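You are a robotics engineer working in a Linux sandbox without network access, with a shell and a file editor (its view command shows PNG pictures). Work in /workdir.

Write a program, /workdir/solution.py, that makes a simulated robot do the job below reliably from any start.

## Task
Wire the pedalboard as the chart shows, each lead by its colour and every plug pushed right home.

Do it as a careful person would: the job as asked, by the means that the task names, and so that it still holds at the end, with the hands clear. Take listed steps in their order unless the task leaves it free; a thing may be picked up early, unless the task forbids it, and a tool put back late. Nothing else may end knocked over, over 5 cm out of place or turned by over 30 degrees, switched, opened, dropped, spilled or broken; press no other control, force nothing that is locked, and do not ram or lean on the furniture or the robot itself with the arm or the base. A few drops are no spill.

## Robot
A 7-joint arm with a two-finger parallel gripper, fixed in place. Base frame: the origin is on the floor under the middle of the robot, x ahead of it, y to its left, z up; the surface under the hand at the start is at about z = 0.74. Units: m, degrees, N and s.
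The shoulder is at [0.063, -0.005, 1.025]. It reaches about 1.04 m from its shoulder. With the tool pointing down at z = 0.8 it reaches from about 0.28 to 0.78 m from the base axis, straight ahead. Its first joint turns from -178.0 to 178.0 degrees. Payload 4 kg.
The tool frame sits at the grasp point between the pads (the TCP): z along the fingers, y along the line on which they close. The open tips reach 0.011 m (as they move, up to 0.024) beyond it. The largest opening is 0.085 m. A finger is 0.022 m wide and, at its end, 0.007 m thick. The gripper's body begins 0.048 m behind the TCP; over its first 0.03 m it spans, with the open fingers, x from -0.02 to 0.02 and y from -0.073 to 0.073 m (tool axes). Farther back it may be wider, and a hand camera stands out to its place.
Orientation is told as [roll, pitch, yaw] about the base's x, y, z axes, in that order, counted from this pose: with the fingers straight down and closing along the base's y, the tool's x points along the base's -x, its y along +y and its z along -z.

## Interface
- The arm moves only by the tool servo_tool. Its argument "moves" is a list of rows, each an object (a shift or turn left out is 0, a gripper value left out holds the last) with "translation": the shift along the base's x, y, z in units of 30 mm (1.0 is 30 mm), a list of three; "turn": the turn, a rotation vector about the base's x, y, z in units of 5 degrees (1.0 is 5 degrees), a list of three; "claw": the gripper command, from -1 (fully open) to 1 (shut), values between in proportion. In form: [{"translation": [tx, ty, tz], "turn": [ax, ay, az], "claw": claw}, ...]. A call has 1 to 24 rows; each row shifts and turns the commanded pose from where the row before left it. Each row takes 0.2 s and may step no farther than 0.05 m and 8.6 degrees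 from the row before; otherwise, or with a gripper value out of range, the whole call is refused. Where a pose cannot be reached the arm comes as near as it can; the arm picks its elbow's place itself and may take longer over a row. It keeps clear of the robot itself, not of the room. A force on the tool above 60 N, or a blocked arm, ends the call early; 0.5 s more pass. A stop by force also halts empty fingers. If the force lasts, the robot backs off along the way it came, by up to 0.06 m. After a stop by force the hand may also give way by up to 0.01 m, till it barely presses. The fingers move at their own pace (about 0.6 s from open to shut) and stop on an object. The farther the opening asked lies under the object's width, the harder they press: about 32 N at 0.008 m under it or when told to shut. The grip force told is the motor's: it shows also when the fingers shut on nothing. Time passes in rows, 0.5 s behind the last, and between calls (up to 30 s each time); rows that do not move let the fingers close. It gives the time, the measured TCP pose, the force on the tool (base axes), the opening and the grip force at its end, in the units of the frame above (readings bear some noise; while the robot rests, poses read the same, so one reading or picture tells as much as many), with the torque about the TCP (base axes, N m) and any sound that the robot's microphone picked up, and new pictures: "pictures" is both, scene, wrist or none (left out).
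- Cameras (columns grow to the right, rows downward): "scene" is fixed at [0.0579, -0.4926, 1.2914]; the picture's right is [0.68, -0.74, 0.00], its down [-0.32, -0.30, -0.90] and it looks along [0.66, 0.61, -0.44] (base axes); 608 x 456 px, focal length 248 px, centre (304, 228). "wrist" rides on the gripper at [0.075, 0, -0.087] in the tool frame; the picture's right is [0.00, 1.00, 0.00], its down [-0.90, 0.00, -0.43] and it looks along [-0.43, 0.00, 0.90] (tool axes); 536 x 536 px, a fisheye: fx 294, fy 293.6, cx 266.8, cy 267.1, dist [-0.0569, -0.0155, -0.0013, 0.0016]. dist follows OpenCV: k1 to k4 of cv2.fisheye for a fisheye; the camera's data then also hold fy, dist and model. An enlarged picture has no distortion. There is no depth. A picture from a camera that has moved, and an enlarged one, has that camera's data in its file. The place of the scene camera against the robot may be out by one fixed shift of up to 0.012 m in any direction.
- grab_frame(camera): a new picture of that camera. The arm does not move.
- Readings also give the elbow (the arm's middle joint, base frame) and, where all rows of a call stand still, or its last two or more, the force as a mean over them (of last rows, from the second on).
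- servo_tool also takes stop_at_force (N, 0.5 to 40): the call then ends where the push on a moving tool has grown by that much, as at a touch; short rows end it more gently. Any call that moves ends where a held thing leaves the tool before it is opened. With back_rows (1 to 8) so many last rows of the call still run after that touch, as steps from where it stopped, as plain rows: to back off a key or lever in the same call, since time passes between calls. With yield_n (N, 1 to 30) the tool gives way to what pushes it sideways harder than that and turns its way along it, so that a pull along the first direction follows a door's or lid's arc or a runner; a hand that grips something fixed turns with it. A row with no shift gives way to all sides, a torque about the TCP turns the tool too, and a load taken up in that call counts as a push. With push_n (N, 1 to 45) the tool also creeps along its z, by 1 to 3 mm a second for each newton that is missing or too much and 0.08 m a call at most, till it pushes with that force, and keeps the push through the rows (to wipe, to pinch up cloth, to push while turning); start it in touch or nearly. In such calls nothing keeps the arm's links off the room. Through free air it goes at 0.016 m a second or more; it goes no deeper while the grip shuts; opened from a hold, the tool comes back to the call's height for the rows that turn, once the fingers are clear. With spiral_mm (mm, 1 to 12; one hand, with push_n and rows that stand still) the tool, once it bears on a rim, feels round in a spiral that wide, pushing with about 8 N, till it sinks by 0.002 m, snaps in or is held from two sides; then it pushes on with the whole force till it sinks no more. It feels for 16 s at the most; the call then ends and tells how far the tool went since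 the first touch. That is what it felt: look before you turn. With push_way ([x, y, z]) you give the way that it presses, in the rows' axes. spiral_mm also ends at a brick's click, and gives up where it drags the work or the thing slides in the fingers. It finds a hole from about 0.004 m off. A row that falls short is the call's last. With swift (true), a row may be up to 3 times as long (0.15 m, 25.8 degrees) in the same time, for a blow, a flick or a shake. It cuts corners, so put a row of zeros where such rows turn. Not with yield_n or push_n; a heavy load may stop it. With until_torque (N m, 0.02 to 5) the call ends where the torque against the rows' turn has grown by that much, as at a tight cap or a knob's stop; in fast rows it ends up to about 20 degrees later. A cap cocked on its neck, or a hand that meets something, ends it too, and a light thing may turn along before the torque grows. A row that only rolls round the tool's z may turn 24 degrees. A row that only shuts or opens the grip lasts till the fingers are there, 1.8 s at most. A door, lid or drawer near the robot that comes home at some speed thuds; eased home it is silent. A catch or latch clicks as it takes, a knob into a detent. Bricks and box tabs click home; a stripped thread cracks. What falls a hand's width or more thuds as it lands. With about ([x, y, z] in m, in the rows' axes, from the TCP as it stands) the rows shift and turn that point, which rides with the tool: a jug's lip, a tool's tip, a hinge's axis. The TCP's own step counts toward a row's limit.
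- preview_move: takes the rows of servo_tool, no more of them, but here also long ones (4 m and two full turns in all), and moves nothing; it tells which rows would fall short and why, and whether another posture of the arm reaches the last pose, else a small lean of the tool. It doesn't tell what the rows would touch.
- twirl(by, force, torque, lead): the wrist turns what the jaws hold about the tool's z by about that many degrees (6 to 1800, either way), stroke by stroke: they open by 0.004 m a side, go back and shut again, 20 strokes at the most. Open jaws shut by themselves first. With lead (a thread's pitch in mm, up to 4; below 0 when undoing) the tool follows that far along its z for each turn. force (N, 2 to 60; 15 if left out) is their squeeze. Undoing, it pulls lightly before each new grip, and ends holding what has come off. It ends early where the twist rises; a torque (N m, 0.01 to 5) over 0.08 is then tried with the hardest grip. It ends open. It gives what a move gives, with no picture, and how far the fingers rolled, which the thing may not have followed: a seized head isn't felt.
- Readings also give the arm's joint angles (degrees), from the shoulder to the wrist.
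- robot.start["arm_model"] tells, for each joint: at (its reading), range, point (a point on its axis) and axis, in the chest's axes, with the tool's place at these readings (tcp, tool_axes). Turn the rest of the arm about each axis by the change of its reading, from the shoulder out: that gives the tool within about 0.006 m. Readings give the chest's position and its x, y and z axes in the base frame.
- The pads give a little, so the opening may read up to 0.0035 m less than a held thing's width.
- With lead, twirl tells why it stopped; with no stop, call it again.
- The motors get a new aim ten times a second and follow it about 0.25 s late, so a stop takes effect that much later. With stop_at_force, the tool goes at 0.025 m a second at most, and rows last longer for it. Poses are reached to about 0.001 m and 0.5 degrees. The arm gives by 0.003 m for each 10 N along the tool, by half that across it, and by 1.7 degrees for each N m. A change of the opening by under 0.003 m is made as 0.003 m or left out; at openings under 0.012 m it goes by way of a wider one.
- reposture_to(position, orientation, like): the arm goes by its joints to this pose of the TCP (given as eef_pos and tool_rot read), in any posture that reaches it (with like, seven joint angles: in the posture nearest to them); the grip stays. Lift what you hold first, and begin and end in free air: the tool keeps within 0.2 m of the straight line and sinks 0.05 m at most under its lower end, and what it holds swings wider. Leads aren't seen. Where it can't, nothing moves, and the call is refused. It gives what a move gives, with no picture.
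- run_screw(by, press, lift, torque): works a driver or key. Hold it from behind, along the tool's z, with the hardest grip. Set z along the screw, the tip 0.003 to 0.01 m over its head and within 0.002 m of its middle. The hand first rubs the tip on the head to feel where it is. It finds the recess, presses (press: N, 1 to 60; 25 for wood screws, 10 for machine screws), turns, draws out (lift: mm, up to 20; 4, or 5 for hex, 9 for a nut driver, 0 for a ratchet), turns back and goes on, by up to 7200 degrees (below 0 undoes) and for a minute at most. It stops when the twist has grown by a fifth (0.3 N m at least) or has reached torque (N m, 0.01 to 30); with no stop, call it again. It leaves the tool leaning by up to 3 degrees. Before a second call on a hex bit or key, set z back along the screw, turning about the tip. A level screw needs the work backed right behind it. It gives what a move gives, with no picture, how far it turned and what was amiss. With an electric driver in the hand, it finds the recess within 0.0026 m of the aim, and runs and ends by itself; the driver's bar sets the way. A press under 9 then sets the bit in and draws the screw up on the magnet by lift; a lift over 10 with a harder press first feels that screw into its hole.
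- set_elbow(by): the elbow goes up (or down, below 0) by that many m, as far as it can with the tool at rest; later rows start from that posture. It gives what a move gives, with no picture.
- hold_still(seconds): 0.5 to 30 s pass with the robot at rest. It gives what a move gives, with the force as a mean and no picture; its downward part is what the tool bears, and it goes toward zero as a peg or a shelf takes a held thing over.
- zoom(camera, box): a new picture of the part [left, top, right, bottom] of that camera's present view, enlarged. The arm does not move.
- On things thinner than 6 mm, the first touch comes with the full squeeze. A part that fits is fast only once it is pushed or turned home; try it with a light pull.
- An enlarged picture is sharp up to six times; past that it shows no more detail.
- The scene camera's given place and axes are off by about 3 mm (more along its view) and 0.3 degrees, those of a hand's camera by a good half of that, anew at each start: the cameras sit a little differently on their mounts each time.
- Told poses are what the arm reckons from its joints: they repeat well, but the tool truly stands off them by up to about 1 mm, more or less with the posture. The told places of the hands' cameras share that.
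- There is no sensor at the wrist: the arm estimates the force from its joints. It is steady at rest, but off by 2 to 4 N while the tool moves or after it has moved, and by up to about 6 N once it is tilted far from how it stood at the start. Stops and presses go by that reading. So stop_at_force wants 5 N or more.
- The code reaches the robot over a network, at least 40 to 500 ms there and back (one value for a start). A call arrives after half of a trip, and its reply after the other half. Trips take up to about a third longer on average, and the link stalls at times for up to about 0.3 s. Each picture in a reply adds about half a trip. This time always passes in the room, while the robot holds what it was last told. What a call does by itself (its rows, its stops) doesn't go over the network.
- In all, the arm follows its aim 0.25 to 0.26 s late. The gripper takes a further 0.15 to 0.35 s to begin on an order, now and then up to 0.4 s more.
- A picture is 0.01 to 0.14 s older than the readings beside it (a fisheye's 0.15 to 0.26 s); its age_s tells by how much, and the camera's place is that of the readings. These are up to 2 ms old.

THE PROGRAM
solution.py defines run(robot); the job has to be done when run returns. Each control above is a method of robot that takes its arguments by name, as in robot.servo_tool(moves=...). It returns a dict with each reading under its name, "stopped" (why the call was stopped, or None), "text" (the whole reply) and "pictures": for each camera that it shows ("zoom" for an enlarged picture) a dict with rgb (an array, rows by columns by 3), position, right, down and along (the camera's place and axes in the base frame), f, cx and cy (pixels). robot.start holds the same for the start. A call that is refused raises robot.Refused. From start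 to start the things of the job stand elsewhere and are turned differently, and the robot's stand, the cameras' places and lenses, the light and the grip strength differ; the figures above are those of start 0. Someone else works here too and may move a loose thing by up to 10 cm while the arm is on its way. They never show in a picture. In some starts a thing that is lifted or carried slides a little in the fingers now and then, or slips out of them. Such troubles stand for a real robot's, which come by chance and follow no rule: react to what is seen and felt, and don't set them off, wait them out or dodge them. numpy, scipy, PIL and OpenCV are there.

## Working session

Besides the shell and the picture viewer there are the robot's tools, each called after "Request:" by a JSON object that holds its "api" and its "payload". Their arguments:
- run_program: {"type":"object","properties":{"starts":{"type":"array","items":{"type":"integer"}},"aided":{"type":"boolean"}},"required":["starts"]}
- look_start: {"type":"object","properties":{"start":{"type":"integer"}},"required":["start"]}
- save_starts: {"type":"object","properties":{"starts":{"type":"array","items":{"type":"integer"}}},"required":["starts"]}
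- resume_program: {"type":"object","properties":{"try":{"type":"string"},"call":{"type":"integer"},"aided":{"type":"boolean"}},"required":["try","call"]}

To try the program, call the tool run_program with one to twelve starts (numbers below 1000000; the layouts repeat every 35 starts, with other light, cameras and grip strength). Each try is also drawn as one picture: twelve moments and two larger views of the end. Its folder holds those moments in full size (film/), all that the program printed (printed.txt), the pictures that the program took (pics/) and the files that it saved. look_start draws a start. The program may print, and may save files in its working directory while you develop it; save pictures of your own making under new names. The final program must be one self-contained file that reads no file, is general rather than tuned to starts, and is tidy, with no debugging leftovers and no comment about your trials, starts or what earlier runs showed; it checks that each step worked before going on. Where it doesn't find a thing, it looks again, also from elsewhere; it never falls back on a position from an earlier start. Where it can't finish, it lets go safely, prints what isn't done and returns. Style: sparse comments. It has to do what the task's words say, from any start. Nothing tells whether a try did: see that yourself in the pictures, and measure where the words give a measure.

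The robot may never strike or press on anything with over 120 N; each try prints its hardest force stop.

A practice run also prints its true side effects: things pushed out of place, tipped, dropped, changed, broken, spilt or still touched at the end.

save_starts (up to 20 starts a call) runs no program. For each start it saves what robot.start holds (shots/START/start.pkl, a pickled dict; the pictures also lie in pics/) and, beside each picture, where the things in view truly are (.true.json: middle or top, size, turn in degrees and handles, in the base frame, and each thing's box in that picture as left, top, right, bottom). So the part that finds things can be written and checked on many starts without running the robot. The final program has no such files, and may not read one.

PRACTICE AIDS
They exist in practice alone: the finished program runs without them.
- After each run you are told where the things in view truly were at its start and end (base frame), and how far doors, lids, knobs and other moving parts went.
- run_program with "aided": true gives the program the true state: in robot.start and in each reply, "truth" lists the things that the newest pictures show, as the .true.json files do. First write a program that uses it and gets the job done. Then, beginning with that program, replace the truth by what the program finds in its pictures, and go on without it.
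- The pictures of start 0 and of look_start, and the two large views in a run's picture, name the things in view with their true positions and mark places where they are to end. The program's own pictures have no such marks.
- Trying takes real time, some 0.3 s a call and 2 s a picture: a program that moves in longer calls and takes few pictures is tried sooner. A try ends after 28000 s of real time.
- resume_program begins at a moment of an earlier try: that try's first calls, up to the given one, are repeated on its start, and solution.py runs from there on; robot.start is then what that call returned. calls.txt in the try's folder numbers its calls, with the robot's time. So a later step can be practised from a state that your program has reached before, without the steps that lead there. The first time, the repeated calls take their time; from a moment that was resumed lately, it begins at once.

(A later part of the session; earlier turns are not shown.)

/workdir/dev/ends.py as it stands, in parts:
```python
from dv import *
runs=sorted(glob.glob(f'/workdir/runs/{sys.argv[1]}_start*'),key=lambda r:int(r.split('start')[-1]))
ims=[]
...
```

Request:
{"api": "run_program", "payload": {"starts": [120,121,122,123,125,126,127,128,130,132]}}

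```text
start 120: the program ran to its end; ended at 481 s after 179 calls; force stops 0; side effects: none; picture: runs/027_start120/film.png
truly, at the start (base frame, m): red patch lead middle [0.369, -0.147, 0.744]; red jack plug middle [0.454, -0.094, 0.747], turned -77.0 degrees; red jack plug middle [0.468, -0.157, 0.747], turned -77.0 degrees; blue patch lead middle [0.335, 0.264, 0.743]; blue jack plug middle [0.437, 0.317, 0.747], turned -79.0 degrees; blue jack plug middle [0.449, 0.254, 0.747], turned -79.0 degrees; yellow power lead middle [0.35, 0.024, 0.742]; yellow power plug middle [0.464, 0.014, 0.745], turned -111.0 degrees; yellow power plug middle [0.442, -0.045, 0.745], turned -111.0 degrees; green power lead middle [0.399, -0.35, 0.743]; green power plug middle [0.459, -0.274, 0.745], turned -57.0 degrees; green power plug middle [0.494, -0.328, 0.745], turned -57.0 degrees; black power lead middle [0.413, 0.095, 0.743]; black power plug middle [0.504, 0.116, 0.745], turned -97.0 degrees; black power plug middle [0.496, 0.053, 0.745], turned -97.0 degrees
truly, at the end (base frame, m): red patch lead middle [0.468, 0.159, 0.761]; red jack plug middle [0.545, 0.11, 0.777], turned -90.0 degrees; red jack plug middle [0.545, 0.17, 0.777], turned -90.0 degrees; blue patch lead middle [0.457, -0.07, 0.767]; blue jack plug middle [0.545, -0.17, 0.777], turned -90.0 degrees; blue jack plug middle [0.545, 0.03, 0.777], turned -90.0 degrees; yellow power lead middle [0.448, 0.09, 0.759]; yellow power plug middle [0.537, 0.21, 0.777], turned -90.0 degrees; yellow power plug middle [0.538, -0.03, 0.777], turned -90.0 degrees; green power lead middle [0.467, 0.001, 0.764]; green power plug middle [0.537, -0.07, 0.777], turned -90.0 degrees; green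 power plug middle [0.538, 0.07, 0.777], turned -90.0 degrees; black power lead middle [0.467, -0.159, 0.763]; black power plug middle [0.538, -0.209, 0.777], turned -93.0 degrees; black power plug middle [0.538, -0.11, 0.777], turned -89.0 degrees; wiring chart middle [0.787, 0.029, 0.873], turned -93.0 degrees
All ten plugs are home.

start 121: the program ran to its end; ended at 588 s after 230 calls; force stops 0; side effects: none; picture: runs/027_start121/film.png
truly, at the start (base frame, m): red patch lead middle [0.288, 0.363, 0.744]; red jack plug middle [0.333, 0.453, 0.747], turned -46.0 degrees; red jack plug middle [0.378, 0.407, 0.747], turned -45.0 degrees; blue patch lead middle [-0.006, 0.605, 0.745]; blue jack plug middle [0.028, 0.717, 0.747], turned -32.0 degrees; blue jack plug middle [0.082, 0.677, 0.747], turned -34.0 degrees; yellow power lead middle [0.184, 0.466, 0.742]; yellow power plug middle [0.259, 0.553, 0.745], turned -57.0 degrees; yellow power plug middle [0.294, 0.499, 0.745], turned -57.0 degrees; green power lead middle [0.543, 0.209, 0.743]; green power plug middle [0.528, 0.305, 0.745], turned -10.0 degrees; green power plug middle [0.591, 0.294, 0.745], turned -10.0 degrees; black power lead middle [0.081, 0.601, 0.743]; black power plug middle [0.142, 0.668, 0.745], turned -65.0 degrees; black power plug middle [0.176, 0.613, 0.745], turned -63.0 degrees; pick tin middle [0.595, 0.1, 0.749], turned -45.0 degrees
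truly, at the end (base frame, m): red patch lead middle [0.184, 0.627, 0.761]; red jack plug middle [0.272, 0.64, 0.777], turned -45.0 degrees; red jack plug middle [0.23, 0.682, 0.777], turned -45.0 degrees; blue patch lead middle [0.337, 0.45, 0.77]; blue jack plug middle [0.47, 0.442, 0.777], turned -46.0 degrees; blue jack plug middle [0.329, 0.583, 0.777], turned -44.0 degrees; yellow power lead middle [0.219, 0.556, 0.761]; yellow power plug middle [0.196, 0.705, 0.777], turned -45.0 degrees; yellow power plug middle [0.366, 0.536, 0.778], turned -45.0 degrees; green power lead middle [0.291, 0.504, 0.772]; green power plug middle [0.394, 0.507, 0.777], turned -46.0 degrees; green power plug middle [0.295, 0.606, 0.778], turned -45.0 degrees; black power lead middle [0.413, 0.388, 0.772]; black power plug middle [0.493, 0.408, 0.777], turned -45.0 degrees; black power plug middle [0.423, 0.479, 0.778], turned -45.0 degrees; wiring chart middle [0.497, 0.757, 0.873], turned -44.0 degrees
Trying again: stopped in row 7: the force on the tool changed by as much as was asked; the commanded pose now lies on the row's line, as far along as the tool got
Trying again: stopped in row 7: the held thing left the tool; the commanded pose is now the measured one
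All ten plugs are home.

start 122: the program ran to its end; ended at 548 s after 179 calls; force stops 0; side effects: none; picture: runs/027_start122/film.png
truly, at the start (base frame, m): red patch lead middle [0.376, -0.101, 0.744]; red jack plug middle [0.448, -0.03, 0.747], turned -64.0 degrees; red jack plug middle [0.475, -0.088, 0.747], turned -64.0 degrees; blue patch lead middle [0.387, 0.455, 0.743]; blue jack plug middle [0.502, 0.465, 0.747], turned -102.0 degrees; blue jack plug middle [0.489, 0.402, 0.747], turned -102.0 degrees; yellow power lead middle [0.386, 0.047, 0.742]; yellow power plug middle [0.494, 0.085, 0.745], turned -87.0 degrees; yellow power plug middle [0.498, 0.021, 0.745], turned -87.0 degrees; green power lead middle [0.398, -0.239, 0.743]; green power plug middle [0.487, -0.199, 0.745], turned -85.0 degrees; green power plug middle [0.493, -0.263, 0.745], turned -85.0 degrees; black power lead middle [0.402, 0.22, 0.743]; black power plug middle [0.462, 0.29, 0.745], turned -61.0 degrees; black power plug middle [0.494, 0.235, 0.745], turned -61.0 degrees; wiring chart middle [0.774, 0.13, 0.873], turned -91.0 degrees
truly, at the end (base frame, m): red patch lead middle [0.473, 0.263, 0.762]; red jack plug middle [0.545, 0.21, 0.777], turned -91.0 degrees; red jack plug middle [0.545, 0.27, 0.777], turned -90.0 degrees; blue patch lead middle [0.456, 0.03, 0.768]; blue jack plug middle [0.545, -0.07, 0.777], turned -90.0 degrees; blue jack plug middle [0.545, 0.13, 0.777], turned -89.0 degrees; yellow power lead middle [0.448, 0.19, 0.759]; yellow power plug middle [0.537, 0.31, 0.777], turned -89.0 degrees; yellow power plug middle [0.537, 0.07, 0.778], turned -91.0 degrees; green power lead middle [0.465, 0.102, 0.765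]; green power plug middle [0.538, 0.03, 0.777], turned -90.0 degrees; green power plug middle [0.537, 0.17, 0.778], turned -89.0 degrees; black power lead middle [0.468, -0.068, 0.762]; black power plug middle [0.538, -0.11, 0.778], turned -90.0 degrees; black power plug middle [0.538, -0.01, 0.777], turned -89.0 degrees; wiring chart middle [0.774, 0.13, 0.873], turned -91.0 degrees
All ten plugs are home.

start 123: the program ran to its end; ended at 546 s after 176 calls; force stops 0; side effects: none; picture: runs/027_start123/film.png
truly, at the start (base frame, m): red patch lead middle [0.405, 0.296, 0.744]; red jack plug middle [0.399, 0.396, 0.747], turned -15.0 degrees; red jack plug middle [0.46, 0.379, 0.747], turned -15.0 degrees; blue patch lead middle [0.039, 0.667, 0.743]; blue jack plug middle [0.125, 0.743, 0.747], turned -65.0 degrees; blue jack plug middle [0.152, 0.685, 0.747], turned -65.0 degrees; yellow power lead middle [0.257, 0.391, 0.742]; yellow power plug middle [0.272, 0.504, 0.745], turned -24.0 degrees; yellow power plug middle [0.33, 0.479, 0.745], turned -24.0 degrees; green power lead middle [0.45, 0.21, 0.743]; green power plug middle [0.527, 0.269, 0.745], turned -71.0 degrees; green power plug middle [0.548, 0.209, 0.745], turned -71.0 degrees; black power lead middle [0.21, 0.521, 0.743]; black power plug middle [0.2, 0.613, 0.745], turned -14.0 degrees; black power plug middle [0.263, 0.598, 0.745], turned -14.0 degrees; wiring chart middle [0.608, 0.646, 0.873], turned -44.0 degrees
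truly, at the end (base frame, m): red patch lead middle [0.218, 0.585, 0.762]; red jack plug middle [0.307, 0.605, 0.777], turned -46.0 degrees; red jack plug middle [0.265, 0.647, 0.777], turned -44.0 degrees; blue patch lead middle [0.374, 0.415, 0.767]; blue jack plug middle [0.506, 0.407, 0.777], turned -45.0 degrees; blue jack plug middle [0.364, 0.548, 0.777], turned -44.0 degrees; yellow power lead middle [0.253, 0.522, 0.759]; yellow power plug middle [0.232, 0.67, 0.777], turned -45.0 degrees; yellow power plug middle [0.401, 0.5, 0.777], turned -45.0 degrees; green power lead middle [0.329, 0.473, 0.764]; green power plug middle [0.43, 0.472, 0.777], turned -45.0 degrees; green power plug middle [0.331, 0.571, 0.778], turned -45.0 degrees; black power lead middle [0.447, 0.358, 0.761]; black power plug middle [0.528, 0.373, 0.777], turned -46.0 degrees; black power plug middle [0.458, 0.444, 0.777], turned -45.0 degrees; wiring chart middle [0.608, 0.646, 0.873], turned -44.0 degrees
All ten plugs are home.

start 125: the program ran to its end; ended at 476 s after 189 calls; force stops 0; side effects: none; picture: runs/027_start125/film.png
truly, at the start (base frame, m): red patch lead middle [0.349, -0.087, 0.744]; red jack plug middle [0.448, -0.068, 0.747], turned -98.0 degrees; red jack plug middle [0.439, -0.131, 0.747], turned -98.0 degrees; blue patch lead middle [0.35, 0.294, 0.743]; blue jack plug middle [0.455, 0.341, 0.747], turned -82.0 degrees; blue jack plug middle [0.464, 0.278, 0.747], turned -82.0 degrees; yellow power lead middle [0.371, 0.003, 0.742]; yellow power plug middle [0.472, 0.057, 0.745], turned -78.0 degrees; yellow power plug middle [0.485, -0.005, 0.745], turned -78.0 degrees; green power lead middle [0.37, -0.203,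 0.743]; green power plug middle [0.465, -0.226, 0.745], turned -123.0 degrees; green power plug middle [0.43, -0.28, 0.745], turned -123.0 degrees; black power lead middle [0.352, 0.172, 0.743]; black power plug middle [0.438, 0.207, 0.745], turned -88.0 degrees; black power plug middle [0.44, 0.143, 0.745], turned -88.0 degrees
truly, at the end (base frame, m): red patch lead middle [0.468, 0.21, 0.763]; red jack plug middle [0.545, 0.161, 0.777], turned -91.0 degrees; red jack plug middle [0.545, 0.22, 0.777], turned -90.0 degrees; blue patch lead middle [0.457, -0.02, 0.767]; blue jack plug middle [0.545, -0.12, 0.777], turned -90.0 degrees; blue jack plug middle [0.545, 0.08, 0.777], turned -89.0 degrees; yellow power lead middle [0.448, 0.14, 0.759]; yellow power plug middle [0.537, 0.26, 0.777], turned -90.0 degrees; yellow power plug middle [0.537, 0.02, 0.778], turned -90.0 degrees; green power lead middle [0.468, 0.052, 0.763]; green power plug middle [0.537, -0.02, 0.777], turned -90.0 degrees; green power plug middle [0.537, 0.12, 0.778], turned -90.0 degrees; black power lead middle [0.468, -0.117, 0.762]; black power plug middle [0.537, -0.159, 0.778], turned -90.0 degrees; black power plug middle [0.538, -0.06, 0.777], turned -89.0 degrees; wiring chart middle [0.782, -0.031, 0.873], turned -92.0 degrees
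All ten plugs are home.

start 126: the program ran to its end; ended at 521 s after 179 calls; force stops 0; side effects: none; picture: runs/027_start126/film.png
truly, at the start (base frame, m): red patch lead middle [0.308, 0.234, 0.744]; red jack plug middle [0.337, 0.33, 0.747], turned -35.0 degrees; red jack plug middle [0.389, 0.293, 0.747], turned -35.0 degrees; blue patch lead middle [0.03, 0.439, 0.743]; blue jack plug middle [0.033, 0.554, 0.747], turned -18.0 degrees; blue jack plug middle [0.094, 0.535, 0.747], turned -18.0 degrees; yellow power lead middle [0.226, 0.359, 0.742]; yellow power plug middle [0.259, 0.469, 0.745], turned -33.0 degrees; yellow power plug middle [0.312, 0.434, 0.745], turned -33.0 degrees; green power lead middle [0.399, 0.154, 0.743]; green power plug middle [0.432, 0.246, 0.745], turned -38.0 degrees; green power plug middle [0.482, 0.207, 0.745], turned -38.0 degrees; black power lead middle [0.123, 0.451, 0.743]; black power plug middle [0.171, 0.531, 0.745], turned -51.0 degrees; black power plug middle [0.211, 0.482, 0.745], turned -51.0 degrees
truly, at the end (base frame, m): red patch lead middle [0.183, 0.549, 0.762]; red jack plug middle [0.272, 0.569, 0.777], turned -46.0 degrees; red jack plug middle [0.23, 0.612, 0.777], turned -45.0 degrees; blue patch lead middle [0.337, 0.379, 0.767]; blue jack plug middle [0.47, 0.371, 0.777], turned -45.0 degrees; blue jack plug middle [0.329, 0.512, 0.777], turned -44.0 degrees; yellow power lead middle [0.217, 0.487, 0.76]; yellow power plug middle [0.196, 0.635, 0.777], turned -45.0 degrees; yellow power plug middle [0.366, 0.465, 0.777], turned -45.0 degrees; green power lead middle [0.294, 0.438, 0.763]; green power plug middle [0.394, 0.437, 0.777], turned -45.0 degrees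; green power plug middle [0.295, 0.536, 0.778], turned -45.0 degrees; black power lead middle [0.411, 0.32, 0.762]; black power plug middle [0.493, 0.338, 0.778], turned -45.0 degrees; black power plug middle [0.423, 0.408, 0.777], turned -44.0 degrees; wiring chart middle [0.536, 0.647, 0.873], turned -48.0 degrees
All ten plugs are home.

start 127: the program ran to its end; ended at 541 s after 213 calls; force stops 0; side effects: none; picture: runs/027_start127/film.png
truly, at the start (base frame, m): red patch lead middle [0.293, 0.332, 0.744]; red jack plug middle [0.326, 0.427, 0.747], turned -38.0 degrees; red jack plug middle [0.376, 0.387, 0.747], turned -38.0 degrees; blue patch lead middle [0.044, 0.553, 0.743]; blue jack plug middle [0.028, 0.666, 0.747], turned -8.0 degrees; blue jack plug middle [0.092, 0.658, 0.747], turned -9.0 degrees; yellow power lead middle [0.145, 0.425, 0.742]; yellow power plug middle [0.212, 0.519, 0.745], turned -52.0 degrees; yellow power plug middle [0.252, 0.468, 0.745], turned -52.0 degrees; green power lead middle [0.387, 0.262, 0.743]; green power plug middle [0.434, 0.347, 0.745], turned -47.0 degrees; green power plug middle [0.477, 0.3, 0.745], turned -47.0 degrees; black power lead middle [0.112, 0.499, 0.743]; black power plug middle [0.14, 0.587, 0.745], turned -37.0 degrees; black power plug middle [0.191, 0.549, 0.745], turned -37.0 degrees; wiring chart middle [0.476, 0.712, 0.873], turned -44.0 degrees
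truly, at the end (base frame, m): red patch lead middle [0.147, 0.586, 0.763]; red jack plug middle [0.237, 0.605, 0.777], turned -46.0 degrees; red jack plug middle [0.194, 0.647, 0.777], turned -45.0 degrees; blue patch lead middle [0.302, 0.415, 0.767]; blue jack plug middle [0.435, 0.407, 0.777], turned -45.0 degrees; blue jack plug middle [0.294, 0.548, 0.777], turned -44.0 degrees; yellow power lead middle [0.182, 0.522, 0.759]; yellow power plug middle [0.161, 0.67, 0.778], turned -45.0 degrees; yellow power plug middle [0.33, 0.5, 0.778], turned -46.0 degrees; green power lead middle [0.258, 0.473, 0.766]; green power plug middle [0.26, 0.571, 0.777], turned 136.0 degrees; green power plug middle [0.358, 0.472, 0.777], turned 134.0 degrees; black power lead middle [0.381, 0.353, 0.762]; black power plug middle [0.457, 0.373, 0.777], turned -48.0 degrees; black power plug middle [0.387, 0.444, 0.777], turned -45.0 degrees; wiring chart middle [0.476, 0.712, 0.873], turned -44.0 degrees
Trying again: the black plug does not sit well in the fingers
All ten plugs are home.

start 128: the program ran to its end; ended at 511 s after 191 calls; force stops 0; side effects: none; picture: runs/027_start128/film.png
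truly, at the start (base frame, m): red patch lead middle [0.254, 0.292, 0.744]; red jack plug middle [0.299, 0.382, 0.747], turned -45.0 degrees; red jack plug middle [0.344, 0.336, 0.747], turned -45.0 degrees; blue patch lead middle [-0.07, 0.639, 0.743]; blue jack plug middle [0.014, 0.717, 0.747], turned -64.0 degrees; blue jack plug middle [0.043, 0.66, 0.747], turned -64.0 degrees; yellow power lead middle [0.169, 0.408, 0.742]; yellow power plug middle [0.246, 0.493, 0.745], turned -58.0 degrees; yellow power plug middle [0.28, 0.439, 0.745], turned -58.0 degrees; green power lead middle [0.328, 0.194, 0.743]; green power plug middle [0.389, 0.27, 0.745], turned -58.0 degrees; green power plug middle [0.423, 0.216, 0.745], turned -58.0 degrees; black power lead middle [0.047, 0.554, 0.743]; black power plug middle [0.11, 0.621, 0.745], turned -63.0 degrees; black power plug middle [0.139, 0.564, 0.745], turned -63.0 degrees; wiring chart middle [0.482, 0.696, 0.873], turned -44.0 degrees
truly, at the end (base frame, m): red patch lead middle [0.147, 0.585, 0.764]; red jack plug middle [0.237, 0.605, 0.777], turned -45.0 degrees; red jack plug middle [0.194, 0.647, 0.777], turned -45.0 degrees; blue patch lead middle [0.302, 0.415, 0.767]; blue jack plug middle [0.435, 0.407, 0.777], turned -45.0 degrees; blue jack plug middle [0.294, 0.548, 0.777], turned -44.0 degrees; yellow power lead middle [0.182, 0.522, 0.76]; yellow power plug middle [0.161, 0.67, 0.777], turned -45.0 degrees; yellow power plug middle [0.331, 0.5, 0.777], turned -45.0 degrees; green power lead middle [0.259, 0.472, 0.764]; green power plug middle [0.359, 0.472, 0.777], turned -45.0 degrees; green power plug middle [0.26, 0.571, 0.778], turned -45.0 degrees; black power lead middle [0.38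, 0.353, 0.762]; black power plug middle [0.458, 0.373, 0.778], turned -45.0 degrees; black power plug middle [0.387, 0.444, 0.777], turned -45.0 degrees; wiring chart middle [0.482, 0.696, 0.873], turned -44.0 degrees
All ten plugs are home.

start 130: the program ran to its end; ended at 557 s after 176 calls; force stops 0; side effects: none; picture: runs/027_start130/film.png
truly, at the start (base frame, m): red patch lead middle [0.438, 0.244, 0.744]; red jack plug middle [0.436, 0.345, 0.747], turned -18.0 degrees; red jack plug middle [0.497, 0.326, 0.747], turned -17.0 degrees; blue patch lead middle [0.115, 0.681, 0.743]; blue jack plug middle [0.171, 0.782, 0.747], turned -46.0 degrees; blue jack plug middle [0.216, 0.736, 0.747], turned -46.0 degrees; yellow power lead middle [0.265, 0.337, 0.742]; yellow power plug middle [0.308, 0.444, 0.745], turned -38.0 degrees; yellow power plug middle [0.358, 0.404, 0.745], turned -38.0 degrees; green power lead middle [0.576, 0.129, 0.743]; green power plug middle [0.566, 0.226, 0.745], turned -13.0 degrees; green power plug middle [0.628, 0.212, 0.745], turned -13.0 degrees; black power lead middle [0.191, 0.474, 0.743]; black power plug middle [0.261, 0.536, 0.745], turned -69.0 degrees; black power plug middle [0.284, 0.476, 0.745], turned -69.0 degrees; pick tin middle [0.666, 0.03, 0.749], turned -45.0 degrees
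truly, at the end (base frame, m): red patch lead middle [0.254, 0.552, 0.761]; red jack plug middle [0.343, 0.569, 0.777], turned -46.0 degrees; red jack plug middle [0.301, 0.612, 0.777], turned -45.0 degrees; blue patch lead middle [0.408, 0.379, 0.767]; blue jack plug middle [0.541, 0.371, 0.777], turned -45.0 degrees; blue jack plug middle [0.4, 0.512, 0.777], turned -45.0 degrees; yellow power lead middle [0.288, 0.487, 0.759]; yellow power plug middle [0.267, 0.635, 0.777], turned -45.0 degrees; yellow power plug middle [0.437, 0.465, 0.778], turned -46.0 degrees; green power lead middle [0.364, 0.437, 0.764]; green power plug middle [0.465, 0.437, 0.777], turned -45.0 degrees; green power plug middle [0.366, 0.535, 0.778], turned -45.0 degrees; black power lead middle [0.483, 0.322, 0.761]; black power plug middle [0.564, 0.338, 0.777], turned -47.0 degrees; black power plug middle [0.493, 0.408, 0.777], turned -45.0 degrees; wiring chart middle [0.597, 0.667, 0.873], turned -44.0 degrees
All ten plugs are home.

start 132: the program ran to its end; ended at 614 s after 238 calls; force stops 0; side effects: none; picture: runs/027_start132/film.png
truly, at the start (base frame, m): red patch lead middle [0.21, 0.354, 0.745]; red jack plug middle [0.254, 0.444, 0.747], turned -44.0 degrees; red jack plug middle [0.3, 0.399, 0.747], turned -45.0 degrees; blue patch lead middle [0.007, 0.666, 0.743]; blue jack plug middle [0.056, 0.77, 0.747], turned -42.0 degrees; blue jack plug middle [0.104, 0.728, 0.747], turned -42.0 degrees; yellow power lead middle [0.285, 0.398, 0.742]; yellow power plug middle [0.35, 0.492, 0.745], turned -51.0 degrees; yellow power plug middle [0.391, 0.442, 0.745], turned -51.0 degrees; green power lead middle [0.383, 0.319, 0.743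]; green power plug middle [0.413, 0.411, 0.745], turned -37.0 degrees; green power plug middle [0.464, 0.373, 0.745], turned -37.0 degrees; black power lead middle [0.092, 0.532, 0.743]; black power plug middle [0.166, 0.59, 0.745], turned -72.0 degrees; black power plug middle [0.185, 0.529, 0.745], turned -72.0 degrees
truly, at the end (base frame, m): red patch lead middle [0.183, 0.627, 0.761]; red jack plug middle [0.272, 0.64, 0.777], turned -46.0 degrees; red jack plug middle [0.23, 0.682, 0.777], turned -45.0 degrees; blue patch lead middle [0.337, 0.45, 0.767]; blue jack plug middle [0.47, 0.442, 0.777], turned -45.0 degrees; blue jack plug middle [0.329, 0.583, 0.777], turned -44.0 degrees; yellow power lead middle [0.22, 0.565, 0.768]; yellow power plug middle [0.366, 0.536, 0.777], turned -45.0 degrees; yellow power plug middle [0.196, 0.705, 0.778], turned -45.0 degrees; green power lead middle [0.294, 0.509, 0.764]; green power plug middle [0.394, 0.508, 0.777], turned -46.0 degrees; green power plug middle [0.295, 0.606, 0.778], turned -45.0 degrees; black power lead middle [0.41, 0.39, 0.768]; black power plug middle [0.493, 0.408, 0.777], turned -45.0 degrees; black power plug middle [0.423, 0.479, 0.777], turned -45.0 degrees; wiring chart middle [0.591, 0.668, 0.873], turned -43.0 degrees
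Trying again: the fingers did not close on the green plug alone
All ten plugs are home.
```

```bash
cd /workdir/dev; cat > seats.py <<'E'
import sys,glob,cv2,numpy as np
rows=[]
for d in sorted(glob.glob(f'/workdir/runs/{sys.argv[1]}_start*')):
    calls=[l.split()[-1] for l in open(d+'/calls.txt')]
    fs=sorted(glob.glob(d+'/pics/*_zoom.png'))[-10:]
    print(d.split('/')[-1],'tail:',''.join(c[0] for c in calls[-32:]))
    row=[]
    for f in fs:
        im=cv2.imread(f);h,w=im.shape[:2]
        c=cv2.resize(im[int(.72*h):,int(.3*w):int(.7*w)],(190,133),interpolation=cv2.INTER_AREA);row.append(c)
    cv2.putText(row[0],d.split('start')[-1],(2,16),0,0.55,(255,0,255),2)
    rows.append(np.hstack(row))
cv2.imwrite('/workdir/pics/seats.png',np.vstack(rows))
E
python3 seats.py 027
```

```text
027_start120 tail: zssssszssssszszszszszszszszszszs
027_start121 tail: zssssszssssszszszszszszszszszszs
027_start122 tail: zssssszssssszszszszszszszszszszs
027_start123 tail: zssssszssssszszszszszszszszszszs
027_start125 tail: zssssszssssszszszszszszszszszszs
027_start126 tail: zssssszssssszszszszszszszszszszs
027_start127 tail: zssssszssssszszszszszszszszszszs
027_start128 tail: zssssszssssszszszszszszszszszszs
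027_start130 tail: zssssszssssszszszszszszszszszszs
027_start132 tail: sssszszszssssssszszszszszszszszs
```

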